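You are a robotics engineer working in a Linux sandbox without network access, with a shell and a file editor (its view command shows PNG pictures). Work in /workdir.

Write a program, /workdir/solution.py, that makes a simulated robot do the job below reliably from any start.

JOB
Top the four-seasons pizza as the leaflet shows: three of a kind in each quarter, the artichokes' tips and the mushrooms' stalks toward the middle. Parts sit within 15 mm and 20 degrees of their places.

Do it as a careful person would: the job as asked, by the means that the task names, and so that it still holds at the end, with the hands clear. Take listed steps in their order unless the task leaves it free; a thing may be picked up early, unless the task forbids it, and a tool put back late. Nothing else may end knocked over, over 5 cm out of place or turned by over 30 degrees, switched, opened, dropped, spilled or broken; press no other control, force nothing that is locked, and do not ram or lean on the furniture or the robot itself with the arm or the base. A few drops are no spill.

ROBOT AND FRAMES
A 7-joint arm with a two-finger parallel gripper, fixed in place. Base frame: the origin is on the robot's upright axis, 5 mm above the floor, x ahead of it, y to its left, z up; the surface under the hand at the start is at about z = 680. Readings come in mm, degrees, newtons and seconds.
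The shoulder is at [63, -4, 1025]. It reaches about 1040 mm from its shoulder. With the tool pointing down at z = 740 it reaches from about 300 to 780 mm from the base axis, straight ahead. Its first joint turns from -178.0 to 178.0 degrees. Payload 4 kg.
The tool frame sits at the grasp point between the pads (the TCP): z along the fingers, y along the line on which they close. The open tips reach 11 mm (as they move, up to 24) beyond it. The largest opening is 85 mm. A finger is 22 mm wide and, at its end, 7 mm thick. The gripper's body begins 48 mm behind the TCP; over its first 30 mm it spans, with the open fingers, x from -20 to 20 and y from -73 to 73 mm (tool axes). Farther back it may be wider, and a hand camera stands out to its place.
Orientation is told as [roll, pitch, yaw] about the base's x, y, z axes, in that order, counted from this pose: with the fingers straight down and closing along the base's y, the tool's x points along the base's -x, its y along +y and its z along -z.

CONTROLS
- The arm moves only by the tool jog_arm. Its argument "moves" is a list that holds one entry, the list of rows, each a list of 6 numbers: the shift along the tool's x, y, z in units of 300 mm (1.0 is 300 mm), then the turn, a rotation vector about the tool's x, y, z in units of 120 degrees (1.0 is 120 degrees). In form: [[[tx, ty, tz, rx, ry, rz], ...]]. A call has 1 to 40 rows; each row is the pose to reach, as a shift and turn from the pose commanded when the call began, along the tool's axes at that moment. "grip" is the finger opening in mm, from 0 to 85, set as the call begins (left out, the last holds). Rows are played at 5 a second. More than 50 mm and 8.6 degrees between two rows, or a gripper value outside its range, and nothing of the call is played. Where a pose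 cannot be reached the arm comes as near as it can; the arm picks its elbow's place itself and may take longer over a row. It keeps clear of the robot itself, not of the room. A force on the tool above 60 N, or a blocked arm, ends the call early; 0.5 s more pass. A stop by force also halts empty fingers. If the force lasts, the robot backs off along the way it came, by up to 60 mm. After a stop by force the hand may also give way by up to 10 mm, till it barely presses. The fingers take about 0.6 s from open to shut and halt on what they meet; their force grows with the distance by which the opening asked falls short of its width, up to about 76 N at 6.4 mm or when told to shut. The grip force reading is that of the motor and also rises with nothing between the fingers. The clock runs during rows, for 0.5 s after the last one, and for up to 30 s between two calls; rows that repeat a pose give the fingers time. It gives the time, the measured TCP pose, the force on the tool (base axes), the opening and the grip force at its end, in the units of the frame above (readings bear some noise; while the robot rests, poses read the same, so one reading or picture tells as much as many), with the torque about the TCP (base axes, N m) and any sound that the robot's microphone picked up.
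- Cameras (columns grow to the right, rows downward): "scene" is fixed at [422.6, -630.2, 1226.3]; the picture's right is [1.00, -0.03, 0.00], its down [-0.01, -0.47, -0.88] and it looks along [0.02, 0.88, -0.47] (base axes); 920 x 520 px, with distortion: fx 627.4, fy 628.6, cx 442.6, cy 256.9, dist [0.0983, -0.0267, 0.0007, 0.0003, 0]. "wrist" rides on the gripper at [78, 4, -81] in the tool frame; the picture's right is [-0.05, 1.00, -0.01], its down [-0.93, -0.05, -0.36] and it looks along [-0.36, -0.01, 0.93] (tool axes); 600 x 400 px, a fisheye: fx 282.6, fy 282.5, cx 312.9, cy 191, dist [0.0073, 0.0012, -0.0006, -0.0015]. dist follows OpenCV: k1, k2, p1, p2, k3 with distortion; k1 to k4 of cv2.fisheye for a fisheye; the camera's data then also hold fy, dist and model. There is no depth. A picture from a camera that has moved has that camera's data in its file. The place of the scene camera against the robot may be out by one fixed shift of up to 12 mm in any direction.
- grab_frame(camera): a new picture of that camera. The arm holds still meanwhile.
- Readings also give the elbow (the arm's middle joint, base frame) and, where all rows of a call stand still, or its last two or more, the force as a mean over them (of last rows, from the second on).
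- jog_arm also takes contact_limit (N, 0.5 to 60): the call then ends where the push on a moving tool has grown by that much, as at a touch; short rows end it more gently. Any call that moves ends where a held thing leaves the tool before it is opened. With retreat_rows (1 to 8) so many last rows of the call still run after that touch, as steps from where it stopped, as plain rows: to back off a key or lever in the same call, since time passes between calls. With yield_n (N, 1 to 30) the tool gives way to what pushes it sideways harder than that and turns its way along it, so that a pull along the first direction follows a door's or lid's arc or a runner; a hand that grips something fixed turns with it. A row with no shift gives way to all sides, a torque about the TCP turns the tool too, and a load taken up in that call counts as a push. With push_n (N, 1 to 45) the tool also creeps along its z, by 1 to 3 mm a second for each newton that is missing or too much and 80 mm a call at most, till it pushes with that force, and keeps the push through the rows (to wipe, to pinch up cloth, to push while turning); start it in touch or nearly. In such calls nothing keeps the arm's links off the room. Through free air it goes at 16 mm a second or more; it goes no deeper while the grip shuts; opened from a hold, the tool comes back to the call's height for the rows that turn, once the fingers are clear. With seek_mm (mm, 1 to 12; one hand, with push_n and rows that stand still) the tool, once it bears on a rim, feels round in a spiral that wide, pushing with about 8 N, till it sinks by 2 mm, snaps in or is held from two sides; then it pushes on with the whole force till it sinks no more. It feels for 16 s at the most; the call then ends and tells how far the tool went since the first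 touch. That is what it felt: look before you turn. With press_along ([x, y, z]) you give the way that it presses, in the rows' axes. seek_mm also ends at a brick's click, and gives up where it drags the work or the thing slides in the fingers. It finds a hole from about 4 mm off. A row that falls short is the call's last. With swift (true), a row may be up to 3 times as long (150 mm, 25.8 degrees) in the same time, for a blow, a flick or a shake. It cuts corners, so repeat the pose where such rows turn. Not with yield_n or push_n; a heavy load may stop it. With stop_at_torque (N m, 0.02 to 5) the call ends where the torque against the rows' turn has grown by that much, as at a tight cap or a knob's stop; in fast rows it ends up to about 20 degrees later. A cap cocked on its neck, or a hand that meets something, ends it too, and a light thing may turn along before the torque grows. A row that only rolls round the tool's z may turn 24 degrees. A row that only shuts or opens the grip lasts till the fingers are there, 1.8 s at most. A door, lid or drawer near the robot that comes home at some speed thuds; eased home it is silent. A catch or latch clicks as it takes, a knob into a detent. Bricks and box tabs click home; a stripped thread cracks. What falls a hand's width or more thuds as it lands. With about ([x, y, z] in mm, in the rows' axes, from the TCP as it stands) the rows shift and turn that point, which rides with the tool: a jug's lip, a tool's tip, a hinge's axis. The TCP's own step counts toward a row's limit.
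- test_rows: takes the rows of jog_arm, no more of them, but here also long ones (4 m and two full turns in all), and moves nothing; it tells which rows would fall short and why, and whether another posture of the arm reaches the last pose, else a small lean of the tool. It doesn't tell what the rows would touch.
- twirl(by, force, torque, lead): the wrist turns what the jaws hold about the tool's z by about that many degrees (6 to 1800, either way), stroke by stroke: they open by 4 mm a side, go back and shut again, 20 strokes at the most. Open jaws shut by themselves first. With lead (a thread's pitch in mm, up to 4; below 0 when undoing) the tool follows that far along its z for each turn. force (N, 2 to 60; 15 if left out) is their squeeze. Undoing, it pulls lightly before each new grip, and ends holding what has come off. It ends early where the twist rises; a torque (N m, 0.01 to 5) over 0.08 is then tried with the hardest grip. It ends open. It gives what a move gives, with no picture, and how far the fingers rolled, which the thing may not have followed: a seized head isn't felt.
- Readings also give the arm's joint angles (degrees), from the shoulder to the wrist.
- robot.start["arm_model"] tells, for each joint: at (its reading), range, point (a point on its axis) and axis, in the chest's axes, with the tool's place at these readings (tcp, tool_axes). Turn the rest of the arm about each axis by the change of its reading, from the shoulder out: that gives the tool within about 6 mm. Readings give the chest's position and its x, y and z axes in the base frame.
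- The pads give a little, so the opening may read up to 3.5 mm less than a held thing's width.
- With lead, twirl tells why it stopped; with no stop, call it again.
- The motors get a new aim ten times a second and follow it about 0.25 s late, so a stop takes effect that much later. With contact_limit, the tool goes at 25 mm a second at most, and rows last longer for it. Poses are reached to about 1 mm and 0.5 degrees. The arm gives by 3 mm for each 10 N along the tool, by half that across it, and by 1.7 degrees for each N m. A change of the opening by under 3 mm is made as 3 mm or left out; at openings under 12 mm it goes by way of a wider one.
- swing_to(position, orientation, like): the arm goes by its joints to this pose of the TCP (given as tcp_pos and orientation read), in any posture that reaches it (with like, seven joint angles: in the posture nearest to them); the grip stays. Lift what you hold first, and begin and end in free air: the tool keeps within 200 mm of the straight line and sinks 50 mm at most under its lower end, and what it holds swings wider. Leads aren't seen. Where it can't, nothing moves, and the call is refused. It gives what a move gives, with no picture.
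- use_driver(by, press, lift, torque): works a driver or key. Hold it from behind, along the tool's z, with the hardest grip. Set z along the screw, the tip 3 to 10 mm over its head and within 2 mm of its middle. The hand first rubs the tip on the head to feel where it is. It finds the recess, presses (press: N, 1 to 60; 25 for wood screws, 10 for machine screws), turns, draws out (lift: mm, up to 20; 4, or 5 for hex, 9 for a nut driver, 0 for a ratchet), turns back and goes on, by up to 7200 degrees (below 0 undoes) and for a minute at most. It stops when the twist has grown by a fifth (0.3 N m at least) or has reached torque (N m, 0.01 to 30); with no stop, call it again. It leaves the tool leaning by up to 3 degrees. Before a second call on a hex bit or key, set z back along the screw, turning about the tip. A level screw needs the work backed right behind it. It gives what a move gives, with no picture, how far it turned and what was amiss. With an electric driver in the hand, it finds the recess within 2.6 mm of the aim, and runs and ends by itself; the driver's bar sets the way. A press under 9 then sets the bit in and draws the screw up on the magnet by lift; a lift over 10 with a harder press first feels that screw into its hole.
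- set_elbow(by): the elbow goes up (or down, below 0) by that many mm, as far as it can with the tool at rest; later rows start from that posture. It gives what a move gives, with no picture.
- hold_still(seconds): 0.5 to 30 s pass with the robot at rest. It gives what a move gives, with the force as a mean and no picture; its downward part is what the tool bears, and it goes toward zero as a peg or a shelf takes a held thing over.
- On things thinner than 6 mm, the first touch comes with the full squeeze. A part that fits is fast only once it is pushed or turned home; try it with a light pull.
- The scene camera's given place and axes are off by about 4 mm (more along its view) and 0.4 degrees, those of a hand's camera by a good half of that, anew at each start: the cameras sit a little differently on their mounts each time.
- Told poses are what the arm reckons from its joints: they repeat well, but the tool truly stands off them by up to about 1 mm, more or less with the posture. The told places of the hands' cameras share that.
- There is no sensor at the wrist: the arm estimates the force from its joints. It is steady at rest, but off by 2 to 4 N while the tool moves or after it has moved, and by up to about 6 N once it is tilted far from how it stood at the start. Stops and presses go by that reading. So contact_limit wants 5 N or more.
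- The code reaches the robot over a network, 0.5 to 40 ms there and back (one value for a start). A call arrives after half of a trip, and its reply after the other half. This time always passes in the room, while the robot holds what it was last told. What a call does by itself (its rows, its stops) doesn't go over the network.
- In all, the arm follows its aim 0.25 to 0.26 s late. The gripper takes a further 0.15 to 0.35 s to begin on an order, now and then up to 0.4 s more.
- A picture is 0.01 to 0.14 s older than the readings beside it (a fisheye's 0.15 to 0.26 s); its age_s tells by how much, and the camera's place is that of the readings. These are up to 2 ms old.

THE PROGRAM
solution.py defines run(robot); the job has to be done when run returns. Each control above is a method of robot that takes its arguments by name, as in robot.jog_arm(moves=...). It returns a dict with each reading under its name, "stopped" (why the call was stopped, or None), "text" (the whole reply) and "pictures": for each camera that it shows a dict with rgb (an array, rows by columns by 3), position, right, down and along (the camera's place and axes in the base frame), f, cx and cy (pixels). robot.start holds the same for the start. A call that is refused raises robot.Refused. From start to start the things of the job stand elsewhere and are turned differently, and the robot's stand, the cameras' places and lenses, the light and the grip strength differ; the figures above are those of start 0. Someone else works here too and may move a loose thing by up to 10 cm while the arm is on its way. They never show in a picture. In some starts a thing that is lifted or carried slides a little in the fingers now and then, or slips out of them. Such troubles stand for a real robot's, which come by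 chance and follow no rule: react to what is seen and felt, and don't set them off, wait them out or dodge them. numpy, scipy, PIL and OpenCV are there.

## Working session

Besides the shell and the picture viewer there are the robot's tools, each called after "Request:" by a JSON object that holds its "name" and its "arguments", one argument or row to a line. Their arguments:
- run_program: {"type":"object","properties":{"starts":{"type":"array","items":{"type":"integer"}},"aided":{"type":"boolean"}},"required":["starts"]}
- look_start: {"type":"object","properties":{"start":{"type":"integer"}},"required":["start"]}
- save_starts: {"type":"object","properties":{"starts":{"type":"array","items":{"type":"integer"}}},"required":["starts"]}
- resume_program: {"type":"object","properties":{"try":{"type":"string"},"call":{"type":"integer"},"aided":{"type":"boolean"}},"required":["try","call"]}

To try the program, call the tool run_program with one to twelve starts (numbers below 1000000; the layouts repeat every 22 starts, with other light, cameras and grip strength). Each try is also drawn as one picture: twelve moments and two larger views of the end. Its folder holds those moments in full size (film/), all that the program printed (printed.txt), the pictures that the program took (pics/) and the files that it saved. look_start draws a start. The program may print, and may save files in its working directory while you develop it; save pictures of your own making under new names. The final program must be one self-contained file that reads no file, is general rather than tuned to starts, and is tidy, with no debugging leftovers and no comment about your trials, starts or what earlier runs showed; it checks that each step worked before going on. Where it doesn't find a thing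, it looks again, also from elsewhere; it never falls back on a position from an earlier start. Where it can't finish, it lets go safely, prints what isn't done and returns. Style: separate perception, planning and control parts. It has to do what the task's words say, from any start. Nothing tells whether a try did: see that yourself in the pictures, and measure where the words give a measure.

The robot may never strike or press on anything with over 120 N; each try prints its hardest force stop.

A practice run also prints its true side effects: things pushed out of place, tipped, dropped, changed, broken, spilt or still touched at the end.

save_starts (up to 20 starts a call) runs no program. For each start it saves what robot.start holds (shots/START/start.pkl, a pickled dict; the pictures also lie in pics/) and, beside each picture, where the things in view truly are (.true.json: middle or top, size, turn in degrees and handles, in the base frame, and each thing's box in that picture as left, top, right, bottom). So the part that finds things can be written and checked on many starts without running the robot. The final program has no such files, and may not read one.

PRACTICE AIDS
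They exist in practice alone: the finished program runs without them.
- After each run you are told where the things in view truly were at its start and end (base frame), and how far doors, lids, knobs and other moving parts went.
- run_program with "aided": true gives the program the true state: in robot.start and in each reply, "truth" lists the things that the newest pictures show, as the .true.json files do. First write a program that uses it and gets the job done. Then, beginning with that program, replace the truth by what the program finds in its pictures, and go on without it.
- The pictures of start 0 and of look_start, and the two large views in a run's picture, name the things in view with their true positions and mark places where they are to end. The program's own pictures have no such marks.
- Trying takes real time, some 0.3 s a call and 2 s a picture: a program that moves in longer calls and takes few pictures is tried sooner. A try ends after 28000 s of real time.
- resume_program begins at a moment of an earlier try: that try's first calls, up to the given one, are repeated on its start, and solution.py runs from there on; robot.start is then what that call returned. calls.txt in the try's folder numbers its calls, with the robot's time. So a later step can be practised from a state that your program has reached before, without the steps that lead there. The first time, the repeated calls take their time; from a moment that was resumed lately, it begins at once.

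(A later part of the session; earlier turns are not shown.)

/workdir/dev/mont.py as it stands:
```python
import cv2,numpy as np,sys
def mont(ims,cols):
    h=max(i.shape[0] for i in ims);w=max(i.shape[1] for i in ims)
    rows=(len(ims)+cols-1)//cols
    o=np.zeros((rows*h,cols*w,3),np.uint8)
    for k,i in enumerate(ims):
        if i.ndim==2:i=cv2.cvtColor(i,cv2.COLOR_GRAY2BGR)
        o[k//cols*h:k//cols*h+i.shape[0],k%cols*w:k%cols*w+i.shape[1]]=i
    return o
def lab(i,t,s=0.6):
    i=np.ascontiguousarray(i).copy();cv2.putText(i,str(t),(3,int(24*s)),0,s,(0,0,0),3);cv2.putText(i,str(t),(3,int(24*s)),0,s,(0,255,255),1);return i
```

```bash
cd /workdir && cat dev/src/45_leaflet.py dev/src/50_arm_model.py dev/src/55_space.py dev/src/60_transfer.py
```

```text
def find_drawing(views, relief):
    """The pose of the leaflet's last picture, the finished pizza from above, or None."""
    if len(relief.points) < 500:
        return None
    random = np.random.default_rng(0)
    points = random.choice(relief.points, 5000)
    a, b, c = random.choice(points, (3, 1000))
    normals = unit(np.cross(b - a, c - a))
    on_plane = np.abs(points @ normals.T - (a * normals).sum(1)) < 5
    sloping = np.abs(np.abs(normals[:, 2]) - 0.55) < 0.35
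    sheet = points[on_plane[:, (on_plane.sum(0) * sloping).argmax()]]
    sheet = sheet[np.linalg.norm(sheet - np.median(sheet, 0), axis=1) < 260]
    normal = np.linalg.svd(sheet - sheet.mean(0), full_matrices=False)[2][2]
    normal *= np.sign(normal[2])
    right = unit(np.cross(UP, normal))
    up = np.cross(normal, right)

    spots = plane_grid(sheet.mean(0), 240, 5.0, right, up).reshape(-1, 3)
    spots = spots[np.abs(spots[:, 2] - relief.table - 65) < 40]
    yaw, lean = yaw_and_lean(np.c_[right, -normal, up])
    poses = np.array([pose_vector(*spot, yaw, size, size, lean)
                      for spot in spots for size in (0.33, 0.38, 0.43)])
    facing = sorted(views, key=lambda view: -unit(view.position - sheet.mean(0)) @ normal)[:9]
    ratings = np.sort([score([view], DRAWN_PIZZA, poses) for view in facing], 0)[-3:].mean(0)
    good = ratings > max(0.35, 0.7 * ratings.max())
    if not good.any():
        return None
    across = poses[:, :3] @ right
    return poses[(ratings * (across > across[good].max() - 40)).argmax()]


def fit_drawing(view, drawing):
    pose, _ = fit([view], DRAWN_PIZZA, drawing, pose_vector(4, 4, 4, 2, 0.02, 0.02), count=300)
    return fit([view], DRAWN_PIZZA, pose, pose_vector(0.5, 0.5, 0.5, 2, 0.01, 0.01, (2, 2)),
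               rounds=12, count=200)


def read_drawing(views, drawing):
    """The kind in each quarter of the drawn pizza, its cheese pattern and the fit's score."""
    inward = -unit(PLACES)[:, :, None]
    middles = PLACES[:, :, None] + inward * np.array([-7, -3, 3, 7])[:, None]
    flanks = PLACES[:, :, None] + np.cross(UP, inward) * np.array([-15, -13, 13, 15])[:, None]
    bare = np.linalg.norm(SAUCE_GRID[:, :, None] - PLACES.reshape(-1, 3), axis=-1).min(-1) > 22

    middle, flank, pattern, scores = 0.0, 0.0, 0.0, []
    for view in views:
        pose, rating = fit_drawing(view, drawing)
        middle, flank = (total + view.sample(to_world(pose, on_page(points).reshape(4, -1, 3)),
                                             view.channels)[0].mean(1)
                         for total, points in ((middle, middles), (flank, flanks)))
        pattern += cheese_pattern(view, pose, on_page(SAUCE_GRID), bare)
        scores.append(rating)
    # Ham roses and olives are both drawn dark; the roses are the wider.
    signs = {ARTICHOKE: 2 * middle @ GREEN, MUSHROOM: middle @ BRIGHT,
             HAM: -flank @ BRIGHT, OLIVE: (flank - middle) @ BRIGHT}
    quarters = max(itertools.permutations(KINDS),
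                   key=lambda kinds: sum(signs[kind][index] for index, kind in enumerate(kinds)))
    return quarters, pattern, min(scores)


# ----------------------------------------------------------------------------------------
# Planning
# ----------------------------------------------------------------------------------------

ROW_MM = 42.0
ROW_DEGREES = 7.5
WRIST_TURN_LIMIT = 160.0
SURVEY_HEIGHT = 450.0       # Of the camera over the pizza.
HOVER = 28.0                # Of the hand over where it grips or lets go.
LET_GO = 6.0                # By how much the fingers open beyond a part's width.


def hand_at(point, yaw, lean=(0.0, 0.0)):
    return Hand(np.asarray(point, float), turned(yaw, lean) @ POINTING_DOWN)


def turn_between(a, b):
    """The rotation vector, in the axes of hand `a`, that turns it into `b`."""
    return Rotation.from_matrix(a.axes.T @ b.axes).as_rotvec(degrees=True)


def eased_shares(length):
    """Shares of a way that is `length` full rows long, with a slow first and last row."""
    steps = np.r_[0.4, np.ones(max(0, int(np.ceil(length - 0.8)))), 0.4]
    return np.cumsum(steps) / steps.sum()


class Reach:
    """What the arm can reach with its elbow straight up."""

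    def __init__(self, start):
        model = start["arm_model"]
        points = np.array([*model["point"], model["tcp"]]) + start["chest position"]
        self.shoulder = np.r_[points[0, :2], points[1, 2]]
        self.upper, self.fore, self.hand = np.linalg.norm(np.diff(points[1::2], axis=0), axis=1)

    def outward(self, point):
        """The bearing of a point from the shoulder."""
        return bearing(point[:2] - self.shoulder[:2])

    def wrist(self, hand):
        return hand.point - self.hand * hand.axes[:, 2]

    def joints(self, hand):
        """The seven joint angles, and the direction of the forearm."""
        line = self.wrist(hand) - self.shoulder
        span, upper, fore = np.linalg.norm(line), self.upper, self.fore
        raised, bend = np.arccos(np.clip([(upper ** 2 + span ** 2 - fore ** 2) / (2 * upper * span),
                                          (span ** 2 - upper ** 2 - fore ** 2) / (2 * upper * fore)],
                                         -1, 1))
        tilt = np.arccos(line[2] / span) - raised
        out, left = heading(bearing(line)), heading(bearing(line) + 90)
        sine, cosine = np.sin(tilt + bend), np.cos(tilt + bend)
        forearm = np.array([out * cosine - UP * sine, left, out * sine + UP * cosine])
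        local = forearm @ hand.axes
        flex = np.copysign(np.arccos(np.clip(local[2, 2], -1, 1)), local[0, 2])
        roll = -np.arctan(local[1, 2] / (local[0, 2] + 1e-9)) if abs(local[1, 2]) > 0.05 else 0.0
        twist = np.arctan2(local[1, 0] - local[0, 1], local[0, 0] + local[1, 1])
        angles = np.degrees([tilt, 0, bend, roll, flex, np.pi - twist - roll])
        return np.r_[bearing(line), wrap(angles)], forearm[2]

    def strain(self, hand):
        """0 for a pose within easy reach, whatever the last joint's angle; else more."""
        _, _, _, bend, roll, flex, _ = self.joints(hand)[0]
        stretch = np.linalg.norm(self.wrist(hand) - self.shoulder) - (self.upper + self.fore - 14)
        return sum(max(0.0, over) for over in (stretch, bend - 141, abs(flex) - 111, abs(roll) - 70))

    def allows(self, hand, slack=0.0):
        return self.strain(hand) <= slack and abs(self.joints(hand)[0][6]) < WRIST_TURN_LIMIT + slack

    def eased(self, hand):
        """The same pose, leant toward or away from the shoulder as far as its reach needs."""
        if self.strain(hand) == 0:
            return hand
        axis = heading(self.outward(hand.point) + 90)[:2]
        tried = []
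        for angle in itertools.chain.from_iterable((-a, a) for a in range(2, 56, 2)):
            tried.append(Hand(hand.point, turned(0.0, axis * angle) @ hand.axes))
            if self.strain(tried[-1]) == 0:
                return tried[-1]
        return min(tried, key=self.strain)

    def line(self, start, goal):
        """Poses along a straight way, turning the way round that the last joint allows."""
        (yaw, lean), (end_yaw, end_lean) = (yaw_and_lean(hand.axes @ POINTING_DOWN)
                                            for hand in (start, goal))
        change = self.joints(goal)[0] - self.joints(start)[0]
        turn = change[0] + change[6] + wrap(end_yaw - yaw - change[0] - change[6])
        shift, leaning = goal.point - start.point, end_lean - lean
        length = max(np.linalg.norm(shift) / ROW_MM, np.hypot(turn, np.hypot(*leaning)) / ROW_DEGREES)
        if length < 0.01:
            return []
        return [self.eased(hand_at(start.point + s * shift, yaw + s * turn, lean + s * leaning))
                for s in eased_shares(length)[:-1]] + [goal]


class Space:
    """Where the hand can be and go among the things on the table."""
    MARGIN = 20.0           # Kept from tall things wherever that is possible.
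    TRAVEL_HEIGHT = 72.0    # Of the grasp point over the table.

    def __init__(self, reach, view):
        self.reach, self.relief = reach, None
        self.mount = view.hand.axes.T @ (view.position - view.hand.point)
        self.sight = view.hand.axes.T @ view.axes @ unit(np.array([0.0, -0.22, 1.0]))
        fingers = [(0, side * y, z, radius) for side in (1, -1)
                   for y, z, radius in ((26, 6, 20), (36, -32, 28))]
        body = [(0, 44, -72, 32), (0, -44, -72, 32), (*self.mount + (0, 0, -14), 34),
                (-24, 0, -115, 38), (25, 0, -115, 42), *((0, 0, -z, 50) for z in range(160, 320, 50))]
        self.balls = np.array(fingers + body, float)
        self.body = slice(len(fingers), None)

    def room(self, hand):
        """The least distance of the hand and the forearm from what is on the table."""
        if self.relief is None:
            return np.inf
        forearm = self.reach.wrist(hand) - np.outer((60, 140, 220), self.reach.joints(hand)[1])
        middles = np.r_[hand.to_world(self.balls[:, :3]), forearm]
        radii = np.r_[self.balls[:, 3], 60, 60, 60]
        over_dishes = (middles[:, 2] - radii)[self.body] - self.relief.table - 25
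        return min((self.relief.room_at(middles) - radii).min(), over_dishes.min())

    def viewpoints(self, target, distance, offsets, near, toward=None):
        """Hand poses, at level offsets from one another, whose camera shows a target.

        The camera looks nearly straight down, or from the direction `toward` if given.
        """
        out = self.reach.outward(target)
        usual_yaw = yaw_and_lean(near.axes @ POINTING_DOWN)[0] + out - self.reach.outward(near.point)
        slants = [(abs(angle), angle * heading(out + 90)[:2]) for angle in range(-48, 49, 8)]
        if toward is not None:
            slants = [(abs(angle - 20), angle * unit(np.cross(UP, toward))[:2]) for angle in (10, 20, 30)]
        options = sorted(itertools.product(range(-180, 180, 30), slants),
                         key=lambda option: abs(option[0]) + 8 * option[1][0])
        best, most_room = None, 0.0
        for turn, (_, lean) in options:
            axes = turned(usual_yaw + turn, lean) @ POINTING_DOWN
            back = -axes @ self.sight if toward is None else toward
            if -back @ axes @ self.sight < 0.85 or abs(-back @ axes[:, 0] - self.sight[0]) > 0.15:
                continue
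            camera = target[:3] + distance * back
            hands = [Hand(camera + axes @ (np.r_[offset, 0] - self.mount), axes) for offset in offsets]
            if all(self.reach.allows(hand) for hand in hands):
                room = min(self.room(hand) for hand in hands)
                if room > self.MARGIN:
                    return hands
                if room > most_room:
                    best, most_room = hands, room
        return best

    def survey(self, pizza, side):
        """Two rows of poses, high over the table, whose pictures cover all within reach."""
        out = self.reach.outward(pizza)
        rows = []
        for ahead, way in ((-30, -1), (170, 1)):
            rows.append([])
            for aside in np.arange(-495, 496, 55) * way:
                camera = pizza[:3] + SURVEY_HEIGHT * UP + aside * heading(out + 90) + ahead * heading(out)
                direction = self.reach.outward(camera)
                camera -= heading(direction) * max(0, gap(camera, self.reach.shoulder) - 660)
                rows[-1].append(self.looking_down(camera, out + wrap(direction - out) / 2 - 90 * side))
        return rows

    def looking_down(self, camera, yaw):
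        """The hand pose that has the camera at a point, with the table below well in view."""
        hand = hand_at(camera, yaw, 12 * heading(yaw + 90)[:2])
        for _ in range(3):
            hand = self.reach.eased(Hand(camera - hand.axes @ self.mount, hand.axes))
        return hand

    def route(self, start, goal):
        """Poses up, across and down to a goal: the shortest way with room, else the widest."""
        wanted = min(self.MARGIN, self.room(start) - 2, self.room(goal) - 2)
        detours = [None] + [(end, distance * heading(angle)) for end in (0, 1)
                            for distance in (100, 200) for angle in range(0, 360, 45)]

        def length(option):
            rise, detour = option
            via = start.point if detour is None else (start, goal)[detour[0]].point + detour[1]
            return 3 * rise + gap(start.point, via) + gap(via, goal.point) + 100 * bool(detour)

        best, most_room = None, min(0.0, wanted) - 10
        for rise, detour in sorted(itertools.product((0, 50, 120, 200, 300), detours), key=length):
            stops = [start, *self._stops(start, goal, rise, detour), goal]
            path = [hand for a, b in zip(stops, stops[1:]) for hand in self.reach.line(a, b)]
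            if all(self.reach.allows(hand, slack=8) for hand in path):
                room = min((self.room(hand) for hand in path), default=np.inf)
                if room >= wanted:
                    return path
                if room > most_room:
                    best, most_room = path, room
        return best

    def _stops(self, start, goal, rise, detour):
        level = self.relief.table + self.TRAVEL_HEIGHT + rise if self.relief else -np.inf
        ends = [self.reach.eased(hand.shifted(UP * max(0, level - hand.point[Z])))
                for hand in (start, goal)]
        if detour is None:
            return ends
        via = ends[detour[0]].point + detour[1]
        turns = [turned(self.reach.outward(via) - self.reach.outward(end.point)) for end in ends]
        middle = [self.reach.eased(Hand(via, turn @ end.axes)) for turn, end in zip(turns, ends)]
        return [ends[0], *middle, ends[1]]


@dataclass(eq=False)
class Place:
    """Where a topping belongs, in the frame of the pizza."""
    kind: Kind
    spot: np.ndarray

    def pose(self, pizza, part):
        return pose_vector(*to_world(pizza, self.spot), pizza[YAW] + bearing(-self.spot),
                           part.pose[SIZE], part.pose[TALL])

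    def errors(self, pizza, part):
        """How far a part is from sitting here: a distance and an angle."""
        goal = self.pose(pizza, part)
        turn = wrap(part.pose[YAW] - goal[YAW], self.kind.period)
        return np.linalg.norm(part.pose[:3] - goal[:3]), np.linalg.norm([turn, *part.pose[LEAN_X:]])

    def holds(self, pizza, part, tolerance):
        return part.kind is self.kind and np.less(self.errors(pizza, part), tolerance).all()


@dataclass
class Transfer:
    """A way to take a part and to set it down."""
    angle: float
    pitch: float
    opening: float
    extra_turn: float       # By how much it is set down turned from its goal.
    cost: float


def span(part, direction):
    """The middle between the fingers' contacts on a part, at its foot, and its width."""
    outline = to_world(part.pose, part.kind.footprint)
    along = outline @ direction
    middle = (outline[along > along.max() - 1.5].mean(0) + outline[along < along.min() + 1.5].mean(0)) / 2
    return middle + direction * ((along.max() + along.min()) / 2 - middle @ direction), np.ptp(along)


def grasp_pose(part, angle, pitch):
    """The hand round a part, closing at an angle to it and pitched about that line."""
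    frame = turned(part.pose[YAW], part.pose[LEAN_X:])
    axes = frame @ turned(angle - 90, pitch * heading(angle)[:2]) @ POINTING_DOWN
    middle, width = span(part, axes[:, 1])
    slope = axes[:, 0] @ frame[:, 2]
    contact = np.clip(-14 * slope, -6, 6)
    height = part.kind.tip_heights[0] + (FINGER_HALF_WIDTH - abs(contact)) * abs(slope)
    return Hand(middle + height * frame[:, 2] - axes @ (contact, 0, tip_reach(width)), axes), width


def on_pizza(pose, pizza):
    return gap(pose, pizza) < TIN_RADIUS * pizza[SIZE]


def headroom(points, pizza):
    """How far points have to rise to clear the pizza's strips and crust."""
    local = (points - pizza[:3]) @ turned(pizza[YAW])
    into_strip = STRIP_HALF_WIDTH * pizza[SIZE] - np.abs(local[:, :2]).min(1)
    into_crust = np.hypot(local[:, 0], local[:, 1]) - SAUCE_RADIUS * pizza[SIZE]
    heights = np.maximum(STRIP_HEIGHT * np.clip((into_strip + 1.5) / 3, 0, 1),
                         CRUST_HEIGHT * np.clip((into_crust + 1.5) / 9, 0, 1))
    return max(0.0, (heights * pizza[TALL] + 0.7 - local[:, 2]).max())


def crowding(points, others):
    """A cost for points that come near other toppings."""
    bodies = [to_world(other.pose, other.kind.body) for other in others
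              if gap(other.pose, points.mean(0)) < 85]
    if not bodies:
        return 0.0
    return float(np.interp(cdist(points, np.vstack(bodies)).min(), (1.8, 3, 6), (60, 12, 0)))


def plan_transfer(space, part, goal, pizza, others, clutter, blocked):
    """The cheapest way to bring a part to a goal, or None; `blocked` grasps are avoided.

    Where the arm can't turn the part far enough in one go, it is turned as far as it can be.
    """
    for shortfall in (0, 30, -30, 60, -60, 90, -90, 135, -135, 180):
        options = []
        for (angle, cost), flip, extra_turn in itertools.product(
                part.kind.grips, (0, 180), shortfall + np.arange(0, 360, part.kind.period)):
            for pitch in (0, 10, -10, 18, -18, 26, -26, 34, -34, 42, -42):
                grasp, width = grasp_pose(part, angle + flip, pitch)
                release = hand_to_bring(part.pose, grasp, goal + pose_vector(yaw=extra_turn))
                hands = [hand.shifted(rise * UP) for hand in (grasp, release) for rise in (0, HOVER)]
                if not all(space.reach.allows(hand) for hand in hands):
                    continue
                room = min(space.room(hand) for hand in hands)
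                if room < -4:
                    continue
                fingers = release.to_world(finger_points(width + LET_GO))
                setting = 2 * headroom(fingers, pizza) + crowding(fingers, others)
                taking, opening = _best_opening(grasp, width, pizza, others, clutter)
                failed = sum(abs(grasp.axes[:, 1] @ hand.axes[:, 1]) > 0.95
                             and gap(grasp.point, hand.point) < 25 for hand in blocked)
                total = (cost + taking + setting + 30 * failed + 0.3 * abs(pitch)
                         + 1.5 * max(0, space.MARGIN - room))
                options.append(Transfer(angle + flip, pitch, opening, extra_turn, total))
                if room > space.MARGIN:
                    break
        if options:
            return min(options, key=lambda option: option.cost)
    return None


def _best_opening(grasp, width, pizza, others, clutter):
    """The cost of lowering the fingers round a part, and the opening that is best for it."""
    options = []
    for play, cost in ((14, 0), (9, 2), (5.5, 6)):
        fingers = grasp.to_world(finger_points(width + play))
        if on_pizza(grasp.point, pizza):
            cost += 5 * headroom(fingers, pizza)
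        else:
            low = fingers[fingers[:, 2] < fingers[:, 2].min() + 11]
            cost += 40 * np.sort(clutter.at(low))[-len(low) // 6:].mean()
        options.append((cost + crowding(fingers, others), width + play))
    return min(options)
```

```bash
cd /workdir && cat dev/src/70_arm.py dev/src/80_cook.py; cat dev/hook_log.py; cat dev/brief.sh
```

```text
# ----------------------------------------------------------------------------------------
# Control
# ----------------------------------------------------------------------------------------

ROWS_PER_CALL = 40
TOUCH_FORCE = 6.0
HOLDING_FORCE = 1.5


class Arm:
    """The robot's controls, in poses of the base frame."""

    def __init__(self, robot):
        self.robot = robot
        self.reading = robot.start
        self.commanded = self.hand
        self.asked_opening = FULLY_OPEN
        self.mount_error = np.zeros(3)

    @property
    def hand(self):
        turn = Rotation.from_euler("xyz", self.reading["orientation"], degrees=True)
        return Hand(np.array(self.reading["tcp_pos"], float), turn.as_matrix() @ POINTING_DOWN)

    @property
    def opening(self):
        return float(self.reading["gripper_width"])

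    @property
    def grip_force(self):
        return float(self.reading["grasp_force"])

    @property
    def joints(self):
        return np.array(self.reading["joint angles"], float)

    def look(self):
        picture = self.robot.grab_frame(camera="wrist")["pictures"]["wrist"]
        return View(picture, self.hand, self.opening, self.mount_error)

    def follow(self, path, opening=None, rest=2, **limits):
        """Go through the poses and rest for some rows. False if a call ended early."""
        poses = [self.commanded]
        for goal in path:
            last = poses[-1]
            shift, turn = goal.point - last.point, turn_between(last, goal)
            count = int(max(np.linalg.norm(shift) / 47, np.linalg.norm(turn) / 8.2)) + 1
            poses += [Hand(last.point + s * shift,
                           last.axes @ Rotation.from_rotvec(s * turn, degrees=True).as_matrix())
                      for s in np.arange(1, count + 1) / count]
        poses = poses[1:] + poses[-1:] * rest
        if opening is not None:
            self.asked_opening = limits["grip"] = float(np.clip(opening, 0, FULLY_OPEN))
        now, later = poses[:ROWS_PER_CALL], poses[ROWS_PER_CALL:]
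        origin = self.commanded
        rows = [np.r_[origin.axes.T @ (pose.point - origin.point) / 300,
                      turn_between(origin, pose) / 120].tolist() for pose in now]
        if not self._arrived(self.robot.jog_arm(moves=[rows], **limits), now[-1]):
            return False
        limits.pop("grip", None)
        return not later or self.follow(later, rest=0, **limits)

    def swing(self, goal, joints):
        """Go to a pose by the joints, into the given posture. False if that isn't done."""
        angles = Rotation.from_matrix(goal.axes @ POINTING_DOWN).as_euler("xyz", degrees=True)
        try:
            reading = self.robot.swing_to(position=goal.point.tolist(), orientation=angles.tolist(),
                                          like=joints.tolist())
        except self.robot.Refused:
            return False
        return self._arrived(reading, goal)

    def _arrived(self, reading, goal):
        self.reading = reading
        astray = (np.linalg.norm(self.hand.point - goal.point) > 6
                  or np.linalg.norm(turn_between(self.hand, goal)) > 3)
        self.commanded = self.hand if reading["stopped"] or astray else goal
        return not reading["stopped"]


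class Mishap(Exception):
    """A step didn't work out; the part has to be looked at again."""


class Unfinished(Exception):
    """The job can't go on."""


class Cook:
    """The job from start to end, and what is known about the table."""
    ATTEMPTS = 9
    NEAT = (6.0, 10.0)      # A part that sits worse than this (mm, degrees) is set again.
    FAIR = (11.0, 16.0)     # This will do in the last check, or if it can't be set better.
    PAIR = [(0, -40), (0, 40)]
    SQUARE = [(-45, -55), (-45, 55), (65, 55), (65, -55)]

    def __init__(self, robot):
        self.arm = Arm(robot)
        self.first_view = View(robot.start["pictures"]["wrist"], self.arm.hand, self.arm.opening)
        self.reach = Reach(robot.start)
        self.space = Space(self.reach, self.first_view)
        self.side = 1 if self.arm.joints[6] > 0 else -1
        self.pizza = None
        self.places, self.parts, self.doubts = [], [], []
        self.holding = False

    def top_pizza(self):
        self.find_pizza()
        views = self.survey_table()
        self.remeasure_pizza()
        self.read_leaflet(views)
        for tolerance in (self.NEAT, self.FAIR, self.FAIR):
            for place in self.places:
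                self.fill(place, tolerance)
            self.inspect()
            if not self.empty_places():
                return

    def empty_places(self):
        return [place for place in self.places if not self.filled(place, self.FAIR)]

    def filled(self, place, tolerance):
        return any(place.holds(self.pizza, part, tolerance) for part in self.parts)

    # Moving

    def move(self, path, opening=None):
        if path is None:
            raise Mishap("there is no free way")
        if not self.arm.follow(path, opening):
            raise Mishap("a move ended early")

    def travel(self, goal, opening=None):
        self.move(self.space.route(self.arm.commanded, goal), opening)

    def lower(self, goal):
        """Go down to a pose, slowly at the end, and stop at a touch. Gives the height left."""
        for limit in (TOUCH_FORCE, TOUCH_FORCE + 3):
            height = self.arm.commanded.point[Z] - goal.point[Z]
            rises = [height] + [rise for rise in (9, 6, 4, 2.5, 1.2, 0) if rise < height]
            if self.arm.follow([goal.shifted(rise * UP) for rise in rises], contact_limit=limit):
                return 0.0
            left = self.arm.hand.point[Z] - goal.point[Z]
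            self.move([self.arm.commanded.shifted(1.5 * UP)])
            if left < HOVER - 7:
                break
        return left + 1.5

    def rise(self):
        start = self.arm.commanded
        self.move([self.reach.eased(start.shifted(rise * UP)) for rise in (3, 9, 18, HOVER + 4)])

    def let_go(self, squeeze=4.0):
        self.arm.follow([], self.arm.opening + squeeze + LET_GO, rest=4)
        self.holding = False

    def withdraw(self):
        """Put down what is held, where the hand is, and lift the hand clear."""
        if self.holding:
            hand = self.arm.commanded
            self.lower(Hand(np.r_[hand.point[:2], self.space.relief.table + 26], hand.axes))
            self.let_go()
        if self.space.relief and self.arm.hand.point[Z] < self.pizza[Z] + 100:
            self.rise()

    # Looking

    def look_from(self, hands):
        views = []
        for hand in hands:
            self.travel(hand)
            views.append(self.arm.look())
        return views

    def look_at(self, target, distance, offsets, toward=None):
        for stretch in (1.0, 1.25, 1.6):
            hands = self.space.viewpoints(target, distance * stretch, offsets, self.arm.hand, toward)
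            if hands:
                return self.look_from(hands)
        raise Mishap("there is no room to look")

    def swing_to(self, goal):
        """Rise to a pose's height and go there, with the elbow up."""
        hand = self.arm.commanded
        self.move([self.reach.eased(hand.shifted(UP * max(0, goal.point[Z] - hand.point[Z])))])
        if not self.arm.swing(goal, self.reach.joints(goal)[0]):
            self.move(self.reach.line(self.arm.commanded, goal))

    def find_pizza(self):
        view = self.first_view
        for direction in (0, 45, -45, None):
            pizza, rating = spot_pizza(view)
            if rating > SURE:
                out = self.reach.outward(pizza)
                hands = [self.space.looking_down(pizza[:3] + SURVEY_HEIGHT * UP + aside * self.side
                                                 * heading(out + 90), out - 90 * self.side)
                         for aside in (-15, 95)]
                self.swing_to(hands[0])
                views = [self.arm.look()] + self.look_from(hands[1:])
                error = mount_error(views)
                self.arm.mount_error += error
                for view in views:
                    view.position += view.hand.axes @ error
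                self.pizza, rating = measure_pizza(views)
                if rating > SURE:
                    return
            if direction is not None:
                camera = 520 * heading(direction) + (self.first_view.position[Z] + 100) * UP
                self.swing_to(self.space.looking_down(camera, direction - 90 * self.side))
                view = self.arm.look()
        raise Unfinished("the pizza wasn't found")

    def remeasure_pizza(self):
        """Measure the pizza from close by, keeping its quarters as they were counted."""
        for distance in (270, 400):
            views = self.look_at(self.pizza, distance, self.PAIR)
            pizza, rating = measure_pizza(views)
            if rating > LIKELY and abs(pizza[Z] - self.pizza[Z]) < 12:
                pizza[YAW] = self.pizza[YAW] + wrap(pizza[YAW] - self.pizza[YAW], 90)
                self.pizza = pizza
                return views
        raise Unfinished("the pizza is lost from sight")

    def survey_table(self):
        """Map the tall things on the table and find the toppings that aren't known."""
        rows = [self.look_from(row) for row in self.space.survey(self.pizza, self.side)]
        pairs = [pair for row in rows for pair in zip(row, row[1:])]
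        self.space.relief = Relief(pairs, self.pizza, self.pizza[Z] - SAUCE_OVER_TABLE)
        views = [view for row in rows for view in row]
        self.add_parts(views, self.pizza, 720)
        return views

    def add_parts(self, views, middle, half):
        """Take the likeliest new toppings in the pictures till three of each kind are known."""
        def short(kind):
            return sum(part.kind is kind for part in self.parts) < len(PLACES[0])

        def doubted(part):
            return sum(old.kind is part.kind and gap(old.pose, part.pose) < 12 for old in self.doubts)

        like = pose_vector(*middle[:2], self.pizza[Z] - 7, 0, self.pizza[SIZE], USUAL_TALL)
        found = find_parts(views, list(filter(short, KINDS)), like, half, self.space.relief)
        for part in sorted(found, key=lambda part: 0.15 * doubted(part) - part.score):
            if short(part.kind) and doubted(part) < 2 and all(gap(part.pose, known.pose) > 14
                                                              for known in self.parts):
                self.parts.append(part)

    def search_for(self, part):
        """Look round the spot where a part no longer is."""
        self.parts.remove(part)
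        spot = np.r_[part.pose[:2], self.pizza[Z]]
        self.add_parts(self.look_at(spot, 270, self.SQUARE), spot, 190)

    def read_leaflet(self, views):
        drawing = find_drawing(views, self.space.relief)
        if drawing is None:
            self.side = -self.side
            drawing = find_drawing(self.survey_table(), self.space.relief)
        if drawing is None:
            raise Unfinished("the leaflet wasn't found")
        front = heading(drawing[YAW] - 90)
        for distance, steepness in ((190, 1.5), (260, 1.2)):
            close = self.look_at(drawing, distance, [(0, 0), (10, 10)], unit(front + steepness * UP))
            quarters, pattern, rating = read_drawing(close, drawing)
            if rating > SURE:
                self.pizza[YAW] = drawing[YAW] + wrap(self.pizza[YAW] - drawing[YAW], 90)
                self.places = [Place(kind, spot) for kind in KINDS for spot in PLACES[quarters.index(kind)]]
                return
        raise Unfinished("the leaflet couldn't be read")

    def examine(self, part):
        """Measure a part from close by, and give the pictures."""
        views = self.look_at(part.pose, 185, self.PAIR)
        seen = measure_part(views, part)
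        if seen.score < SURE or not -8 < seen.pose[Z] - self.space.relief.table < 40:
            self.doubts.append(part)
            self.search_for(part)
            raise Mishap("it wasn't where it had been seen")
        part.pose, part.score = seen.pose, seen.score
        return views

    def confirm(self, part, shift, turn):
        """See that a part lies about where it should, between the open fingers."""
        seen = track(self.arm.look(), part, shift, turn)
        if seen.score < SURE:
            raise Mishap("it wasn't between the fingers")
        part.pose = seen.pose

    def inspect(self):
        """Measure the pizza and all that lies on it anew."""
        before = self.pizza
        views = self.remeasure_pizza()
        lost = []
        for part in [part for part in self.parts if on_pizza(part.pose, before)]:
            part.pose = carried(part.pose, *(hand_at(pose[:3], pose[YAW]) for pose in (before, self.pizza)))
            seen = max((track(view, part, 6, 15) for view in views), key=lambda found: found.score)
            if seen.score < LIKELY:
                lost.append(part)
            elif gap(seen.pose, part.pose) > 3 or part.kind is not HAM:
                part.pose = seen.pose
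        for part in lost:
            with contextlib.suppress(Mishap):
                self.examine(part)

    # Handling

    def fill(self, place, tolerance):
        blocked, settings = [], 0
        for _ in range(self.ATTEMPTS):
            if self.filled(place, tolerance if settings < 3 else self.FAIR):
                return
            try:
                part = self.choose(place)
                if part is None:
                    return
                views = self.examine(part)
                if place.holds(self.pizza, part, tolerance):
                    return
                others = [other for other in self.parts if other is not part]
                transfer = plan_transfer(self.space, part, place.pose(self.pizza, part), self.pizza,
                                         others, Clutter(views, part), blocked)
                if transfer is None:
                    part.score -= 1
                    raise Mishap("it is out of reach")
                self.take(part, transfer, blocked)
                self.set_down(part, place, transfer.extra_turn)
                settings += 1
            except Mishap as mishap:
                print(f"{place.kind.name}: {mishap}")
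                self.withdraw()

    def choose(self, place):
        """The part for a place: one astray on the pizza first, else the one seen best."""
        def spare():
            return [part for part in self.parts if part.kind is place.kind
                    and not any(other.holds(self.pizza, part, self.FAIR)
                                for other in self.places if other is not place)]

        if not spare():
            self.side = -self.side
            self.survey_table()
        return max(spare(), key=lambda part: on_pizza(part.pose, self.pizza) + part.score, default=None)

    def take(self, part, transfer, blocked):
        grasp, _ = grasp_pose(part, transfer.angle, transfer.pitch)
        self.travel(grasp.shifted(HOVER * UP), transfer.opening)
        self.confirm(part, 4.5, 0)
        grasp, _ = grasp_pose(part, transfer.angle, transfer.pitch)
        if self.lower(grasp) > np.ptp(part.kind.tip_heights):
            blocked.append(grasp)
            raise Mishap("a finger met something beside it")
        self.confirm(part, 3, 0)

        closing = self.arm.hand.axes[:, 1]
        middle, width = span(part, closing)
        for opening in (width - part.kind.squeeze, width - part.kind.squeeze - 3):
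            self.arm.follow([], opening, rest=4)
            if self.arm.grip_force > HOLDING_FORCE:
                self.holding = True
                part.pose[:3] += closing * ((self.arm.hand.point - middle) @ closing)
                return
        self.arm.follow([], transfer.opening, rest=4)
        raise Mishap("the fingers closed on nothing")

    def carry(self, part, goal):
        """Carry a part to over a goal, and see how it then lies in the fingers."""
        before = self.arm.hand
        over = hand_to_bring(part.pose, before, goal).shifted(HOVER * UP)
        path = self.space.route(self.arm.commanded, self.reach.eased(over))
        if path is None:
            raise Mishap("there is no free way")
        arrived = self.arm.follow(path)
        part.pose = carried(part.pose, before, self.arm.hand)
        view = self.arm.look()
        seen = pose_in_hand(view, part)
        if self.arm.grip_force < HOLDING_FORCE / 2 and (seen.score < SURE or not arrived):
            self.holding = False
            self.search_for(part)
            raise Mishap("it slipped out of the fingers")
        if seen.score > SURE:
            part.pose = seen.pose
        return view if arrived else None

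    def set_down(self, part, place, extra_turn):
        for _ in range(3):
            goal = place.pose(self.pizza, part) + pose_vector(yaw=extra_turn)
            view = self.carry(part, goal)
            if view is not None and pizza_in_place(view, self.pizza):
                break
            if view is not None:
                before = self.arm.hand
                self.parts.remove(part)
                try:
                    self.inspect()
                finally:
                    part.pose = carried(part.pose, before, self.arm.hand)
                    self.parts.append(part)
        else:
            raise Mishap("its place wasn't reached")

        before = self.arm.hand
        release = hand_to_bring(part.pose, before, goal)
        fingers = release.to_world(finger_points(self.arm.opening + part.kind.squeeze + LET_GO))
        self.lower(release.shifted(max(0.8, headroom(fingers, self.pizza)) * UP))
        part.pose = carried(part.pose, before, self.arm.hand)
        part.pose[Z] = self.pizza[Z]
        self.let_go(part.kind.squeeze)
        self.rise()
        try:
            self.confirm(part, 9, 15)
        except Mishap:
            self.examine(part)


def run(robot):
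    cook = Cook(robot)
    try:
        cook.top_pizza()
    except (Mishap, Unfinished, robot.Refused) as trouble:
        print(f"Stopped: {trouble}.")
        with contextlib.suppress(Mishap, robot.Refused):
            cook.withdraw()
    missing = [place.kind.name for place in cook.empty_places()]
    if not cook.places:
        print("Not done: no topping is on the pizza.")
    elif missing:
        print("Not done: these places are empty or off: " + ", ".join(missing) + ".")
    else:
        print("All twelve toppings are in their places.")


# ---- dev hook ----
_run=run
def run(robot):
    import pickle,time,traceback,builtins
    G=globals();log=open('log.txt','w',buffering=1);ev=open('ev.pkl','wb');S=dict(n=0,truth=[],depth=0,cook=None);t0=time.time()
    NM={'artichoke':'artichoke quarter','mushroom':'mushroom slice'}
    def L(*a): builtins.print(*a,file=log)
    def R(x,d=1): return np.round(np.asarray(x,float),d).tolist()
    def plain(x):
        if isinstance(x,View):return ('view',getattr(x,'id',-1))
        if isinstance(x,Part):return ('part',x.kind.name,x.pose.copy(),x.score)
        if isinstance(x,Hand):return ('hand',x.point,x.axes)
        if isinstance(x,Kind):return ('kind',x.name)
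        if isinstance(x,Transfer):return dict(x.__dict__)
        if isinstance(x,(list,tuple)):return [plain(y) for y in x]
        if isinstance(x,np.ndarray):return x.copy()
        return x if isinstance(x,(int,float,str,np.floating)) else None
    def true_of(p):
        T=[t for t in S['truth'] if t['name']==NM.get(p.kind.name,p.kind.name) and 'centre' in t]
        if not T:return ''
        t=min(T,key=lambda t:gap(t['centre'],p.pose))
        return f" err {R(p.pose[:2]-t['centre'][:2])} z{p.pose[2]-t['foot_top_z'][0]:.1f} yaw{wrap(p.pose[3]-t['yaw'],p.kind.period):.0f} tilt{t['tilt']}"
    def show(x):
        if isinstance(x,Part):return f"{x.kind.name[:4]} {R(x.pose[:4])} {R(x.pose[4:],2)} s{x.score:.2f}"+true_of(x)
        if isinstance(x,Transfer):return str(R(list(x.__dict__.values())))
        if isinstance(x,(list,tuple)):return '; '.join(show(y) for y in x[:16])
        if isinstance(x,np.ndarray):return str(R(x,2)) if x.size<10 else ''
        if isinstance(x,Kind):return x.name
        return str(x)[:40]
    def spy(name):
        f=G[name]
        def g(*a,**k):
            A=plain(a);S['depth']+=1;t=time.process_time()
            try:r=f(*a,**k)
            finally:S['depth']-=1
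            if not S['depth']:L(f"  {name}[{S['n']}] {time.process_time()-t:.1f}s",show(r));pickle.dump((name,A,plain(r)),ev)
            return r
        G[name]=g
    for n in 'track measure_part pose_in_hand plan_transfer measure_pizza pizza_in_place find_parts find_drawing read_drawing mount_error quarter_turn'.split():
        if n in G:spy(n)
    def look(self):
        r=self.robot.grab_frame(camera='wrist');v=View(r['pictures']['wrist'],self.hand,self.opening,self.mount_error)
        S['n']+=1;v.id=S['n'];T=r.get('truth') or [];S['truth']=T['things'] if isinstance(T,dict) else T
        pickle.dump(('look',v.id,{**{k:v.__dict__[k] for k in('opening','position','axes','focal','centre','lens')},'png':cv2.imencode('.png',v.rgb)[1],'hand':(v.hand.point,v.hand.axes),'truth':S['truth']}),ev);ev.flush()
        return v
    Arm.look=look
    _arr=Arm._arrived
    def arr(self,reading,goal):
        r=_arr(self,reading,goal);y,l=yaw_and_lean(self.hand.axes@POINTING_DOWN)
        L(f"    t{reading['time']:.0f}/{time.time()-t0:.0f} at {R(self.hand.point)} y{y:.0f} l{np.hypot(*l):.0f} off {np.linalg.norm(self.hand.point-goal.point):.1f} {np.linalg.norm(turn_between(self.hand,goal)):.1f} w{self.asked_opening:.1f}/{self.opening} g{self.grip_force} F{reading['contact_force']} j{[int(j) for j in self.joints]}",'STOP '+str(reading['stopped'])[:150] if reading['stopped'] else '',reading.get('sound') or '')
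        return r
    Arm._arrived=arr
    _rel=Relief.__init__
    def rel(self,*a):_rel(self,*a);pickle.dump(('relief',{**self.__dict__,'points':self.points[::8].astype(np.float32),'room':self.room.astype(np.float16)},None),ev)
    Relief.__init__=rel
    _fill=Cook.fill
    def fill(self,place,*a):
        S['cook']=self
        if not self.filled(place,self.FAIR):L('FILL',place.kind.name,R(place.spot[:2]))
        return _fill(self,place,*a)
    Cook.fill=fill
    G['print']=lambda *a:(builtins.print(*a),L('PRINT',*a))
    try:_run(robot)
    except Exception:L(traceback.format_exc());builtins.print(traceback.format_exc()[-600:])
    c=S['cook']
    if c:pickle.dump(('end',[c.pizza,plain(c.parts)],S['truth']),ev)
    ev.close();L('END',round(time.time()-t0))
#!/bin/bash
grep -E "^ *(measure_|track|pose_in|plan_|pizza_in.*False|PRINT|FILL|mount|read_|quarter)|STOP" $1/log.txt | sed -E 's/ [0-9.]+s / /; s/, 0.0, 0.0\]/]/; s/ tilt0//; s/ j\[[^]]*\]//; s/stopped in //; s/measure_part/mp/; s/pose_in_hand/pih/; s/plan_transfer/plan/; s/^ +//; s/,//g' | cut -c1-${2:-125}
```

```bash
cd /workdir && cat dev/util.py && ls runs runs/009_start0 && cat dev/hook_grip.py && cat runs/010_start0/log.txt | cut -c1-260 | head -60
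```

```text
import sys,os,glob,json,pickle,time
sys.path.insert(0,'/workdir/dev')
os.system('cat /workdir/dev/src/*.py > /workdir/dev/sol.tmp%d; mv /workdir/dev/sol.tmp%d /workdir/dev/sol.py'%(os.getpid(),os.getpid()))
from sol import *
import sol,tr
from mont import mont,lab
np.set_printoptions(precision=2,suppress=True,linewidth=170)
NAME={'artichoke quarter':ARTICHOKE,'mushroom slice':MUSHROOM,'ham rose':HAM,'olive':OLIVE}
def hand_of(d): return Hand(np.array(d['tcp_pos']),Rotation.from_euler('xyz',d['orientation'],degrees=True).as_matrix()@POINTING_DOWN)
def startview(s):
    d,T=tr.shot(s);return View(d['pictures']['wrist'],hand_of(d),d['gripper_width'])
def truth(s):
    T=tr.shot(s%22)[1]
    if s%22+22<40: T+=[t for t in tr.shot(s%22+22)[1] if t['name'] not in [u['name'] for u in T]]
    return T
def bgr(v): return v.rgb[...,::-1].copy()
def draw(v,shape,pose,im,k=1,o=(0,0),col=(255,0,0)):
    P=shape.edges[:,:3]
    if shape.radii:P=P*shape.radii+[0,0,shape.radii[2]]
    for p in v.project(to_world(pose,P[shape.edges[:,6]==0])): cv2.circle(im,tuple(int(x) for x in np.round((p-o+.5)*k-.5)),1 if k>2 else 0,col,-1)
    return im
def crop(v,shape,pose,h=50,k=3):
    c=np.round(v.project(pose[:3]+[0,0,8])).astype(int);o=c-h
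    im=cv2.resize(cv2.warpAffine(bgr(v),np.array([[1.,0,-o[0]],[0,1,-o[1]]]),(2*h,2*h)),None,fx=k,fy=k,interpolation=2)
    return draw(v,shape,pose,im,k,o)
def revive(x):
    if isinstance(x,dict) and 'rgb' in x:
        v=View.__new__(View);v.__dict__.update(x);v.hand=Hand(*x['hand']);return v
    if isinstance(x,dict):return {k:revive(y) for k,y in x.items()}
    if isinstance(x,list):return [revive(y) for y in x]
    return x
def data(s): return revive(pickle.load(open(sorted(glob.glob(f'/workdir/runs/*_start{s}/data.pkl'))[-1],'rb')))
def picview(f,opening=85):
    d=json.load(open(f[:-4]+'.json'));d['rgb']=cv2.imread(f)[...,::-1]
    v=View(d,Hand(np.zeros(3),np.eye(3)),opening);v.clear=np.ones(v.rgb.shape[:2],np.float32);return v
def ortho(v,p,half,res,yaw=0):
    g=plane_grid(p[:3],half,res,heading(yaw),-heading(yaw+90));return cv2.remap(bgr(v),v.project(g),None,cv2.INTER_CUBIC)
KN={k.name:k for k in KINDS}
def events(run):
    f=open(glob.glob(f'/workdir/runs/{run}/ev.pkl')[0],'rb');V={};E=[]
    def rv(x):
        if isinstance(x,tuple) and x and isinstance(x[0],str):
            if x[0]=='view':return V.get(x[1])
            if x[0]=='part':return Part(KN[x[1]],x[2],x[3])
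            if x[0]=='hand':return Hand(x[1],x[2])
            if x[0]=='kind':return KN[x[1]]
        return [rv(y) for y in x] if isinstance(x,list) else x
    while 1:
        try:n,a,r=pickle.load(f)
        except Exception:break
        if n=='look':
            v=LazyView.__new__(LazyView);v.__dict__.update(r);v.hand=Hand(*r['hand']);v.id=a;V[a]=v
        elif n=='relief':
            x=Relief.__new__(Relief);x.__dict__.update(a);x.room=x.room.astype(np.float32);E.append((n,None,x))
        else:E.append((n,rv(a),rv(r)))
    return V,E
class LazyView(View):
    @cached_property
    def rgb(self): return cv2.imdecode(self.png,1)
def tru(v,kind,p):
    T=[t for t in v.truth if NAME.get(t['name']) is kind]
    return min(T,key=lambda t:gap(t['centre'],p)) if T else None
def cut(v,p,h=60,k=2):
    c=np.round(v.project(np.asarray(p[:3],float))).astype(int);o=c-h
    return cv2.resize(cv2.warpAffine(bgr(v),np.array([[1.,0,-o[0]],[0,1,-o[1]]]),(2*h,2*h)),None,fx=k,fy=k,interpolation=2)
runs:
003_start10
004_start0
005_start0
005_start1
006_start0
007_start5
007_start8
008_start1
008_start11
008_start13
008_start16
008_start19
008_start2
008_start20
008_start4
008_start7
008_start9
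009_start0
009_start8
010_start0
010_start13
010_start4
010_start8

runs/009_start0:
calls.txt
ev.pkl
film
film.png
log.txt
pics
printed.txt
solution.py
def run(robot):
    log=open('log.txt','w',buffering=1);c=Cook(robot);arm=c.arm;reach=c.reach
    T=robot.start['truth'];NAME={'artichoke quarter':ARTICHOKE,'mushroom slice':MUSHROOM,'ham rose':HAM,'olive':OLIVE}
    sz=[t for t in T if t['name']=='pizza base'][0]['size'][0]/290
    def cl(w):
        ok=arm.follow([],w,rest=2);return f"{arm.opening-W:.1f}/{arm.grip_force}"+('' if ok else '!')
    for kind in (OLIVE,ARTICHOKE,HAM,MUSHROOM):
      P=[t for t in T if NAME.get(t['name']) is kind]
      for n,t in enumerate(P[:3 if kind is OLIVE else 2]):
        part=Part(kind,pose_vector(*t['centre'][:2],t['foot_top_z'][0]+.5,t['yaw'],sz,1),1)
        O=[grasp_pose(part,a+f,p) for a,_ in kind.grips for p in(0,10,-10,20,-20,30,-30) for f in(0,180)]
        O=[o for o in O if reach.allows(o[0]) and reach.allows(o[0].shifted(30*UP))]
        if not O:continue
        g,W=O[0];top=reach.eased(g.shifted(260*UP));h=arm.commanded
        up=reach.eased(Hand(np.r_[h.point[:2],top.point[2]],h.axes))
        arm.follow(reach.line(h,up)+reach.line(up,top),W+12)
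        j=arm.joints;t0=arm.reading['time']
        if abs(j[2])>10:
            arm._arrived(robot.set_elbow(by=300),top);print('elbow',j,arm.joints,arm.reading['time']-t0,arm.reading['stopped'],np.round(arm.hand.point-top.point,1),file=log)
        arm.follow(reach.line(top,g.shifted(28*UP)));left=c.lower(g);out=[]
        static=n==1 and kind in(OLIVE,ARTICHOKE)
        for d in {OLIVE:(1,1.5,2,2.5,2.8,3.2,4,5,6,7,9),ARTICHOKE:(1,2,3,4,5,7,9),HAM:[(4.5,6.5)[n%2]]*2,MUSHROOM:[(6,9)[n%2]]*2}[kind]:
            if static:cl(W-d+3.1)
            out.append(f"{d}:"+cl(W-d))
            if '!' in out[-1]:break
            cl(W+(6 if static else 13))
        cl(W+10);print(kind.name,n,'static' if static else 'dyn',round(W,1),round(left,1),' '.join(out),file=log)
        c.rise()
elbow [ 11.2  45.1  48.4  64.4 -32.3  83.1 -34.5] [  0.5  40.6  23.4  63.8 -15.3  78.4 -45.2] 1.6000000000000014 None [ 0.1  0.1 -0.2]
olive 0 dyn 17.2 0.0 1:-0.6/1.4 1.5:-0.6/4.1 2:-0.6/5.7 2.5:7.8/0.1!
olive 1 static 17.2 0.0 1:-0.6/4.7 1.5:-0.6/5.0 2:-0.6/6.3 2.5:-1.2/24.5 2.8:-0.9/14.6 3.2:-0.9/16.2 4:-1.2/24.1 5:-3.1/11.4 6:-3.1/17.4 7:-3.8/28.2 9:-3.8/40.0
elbow [  8.5  21.6  15.9  94.9  -6.5  64.4 -29.8] [  8.5  21.6  15.9  94.9  -6.5  64.4 -29.8] 0.7999999999999972 None [ 0.2 -0.3 -0.2]
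olive 2 dyn 17.2 0.0 1:-0.6/2.0 1.5:-0.6/4.4 2:-0.9/6.0 2.5:-4.1/59.0 2.8:-2.5/0.0 3.2:-3.8/0.1 4:-3.8/2.8 5:-4.1/5.3 6:-4.1/11.1 7:-4.4/28.9 9:-4.4/34.4
artichoke 0 dyn 24.5 0.0 1:0.5/6.5 2:-0.2/12.0 3:-0.5/21.7 4:-0.5/27.8 5:-0.5/37.8 7:-0.8/45.8 9:-0.8/72.9
artichoke 1 static 24.5 0.0 1:-0.8/64.4 2:-0.2/12.2 3:-0.5/24.2 4:-0.5/32.2 5:-0.5/38.4 7:-0.8/47.1 9:-0.8/71.6
ham rose 0 dyn 29.0 0.0 4.5:-4.7/5.4 4.5:-4.0/4.2
ham rose 1 dyn 29.0 0.0 6.5:-6.6/0.1!
elbow [ -7.2  31.8 -29.   81.7  15.8  70.8  86.5] [ -1.2  30.  -18.5  82.1   9.9  69.6  91.4] 1.1999999999999886 None [-0.2 -0.  -0.1]
mushroom 0 dyn 33.9 0.0 6:-5.1/7.4 6:-5.1/8.0
elbow [  67.6   58.5   12.4   24.9  -10.5   95.2 -109.2] [  67.6   58.4   12.4   25.   -10.5   95.1 -109.2] 0.8000000000000114 None [-0.1  0.1  0.8]
mushroom 1 dyn 33.9 0.0 9:-8.3/9.6 9:-7.7/7.2
```

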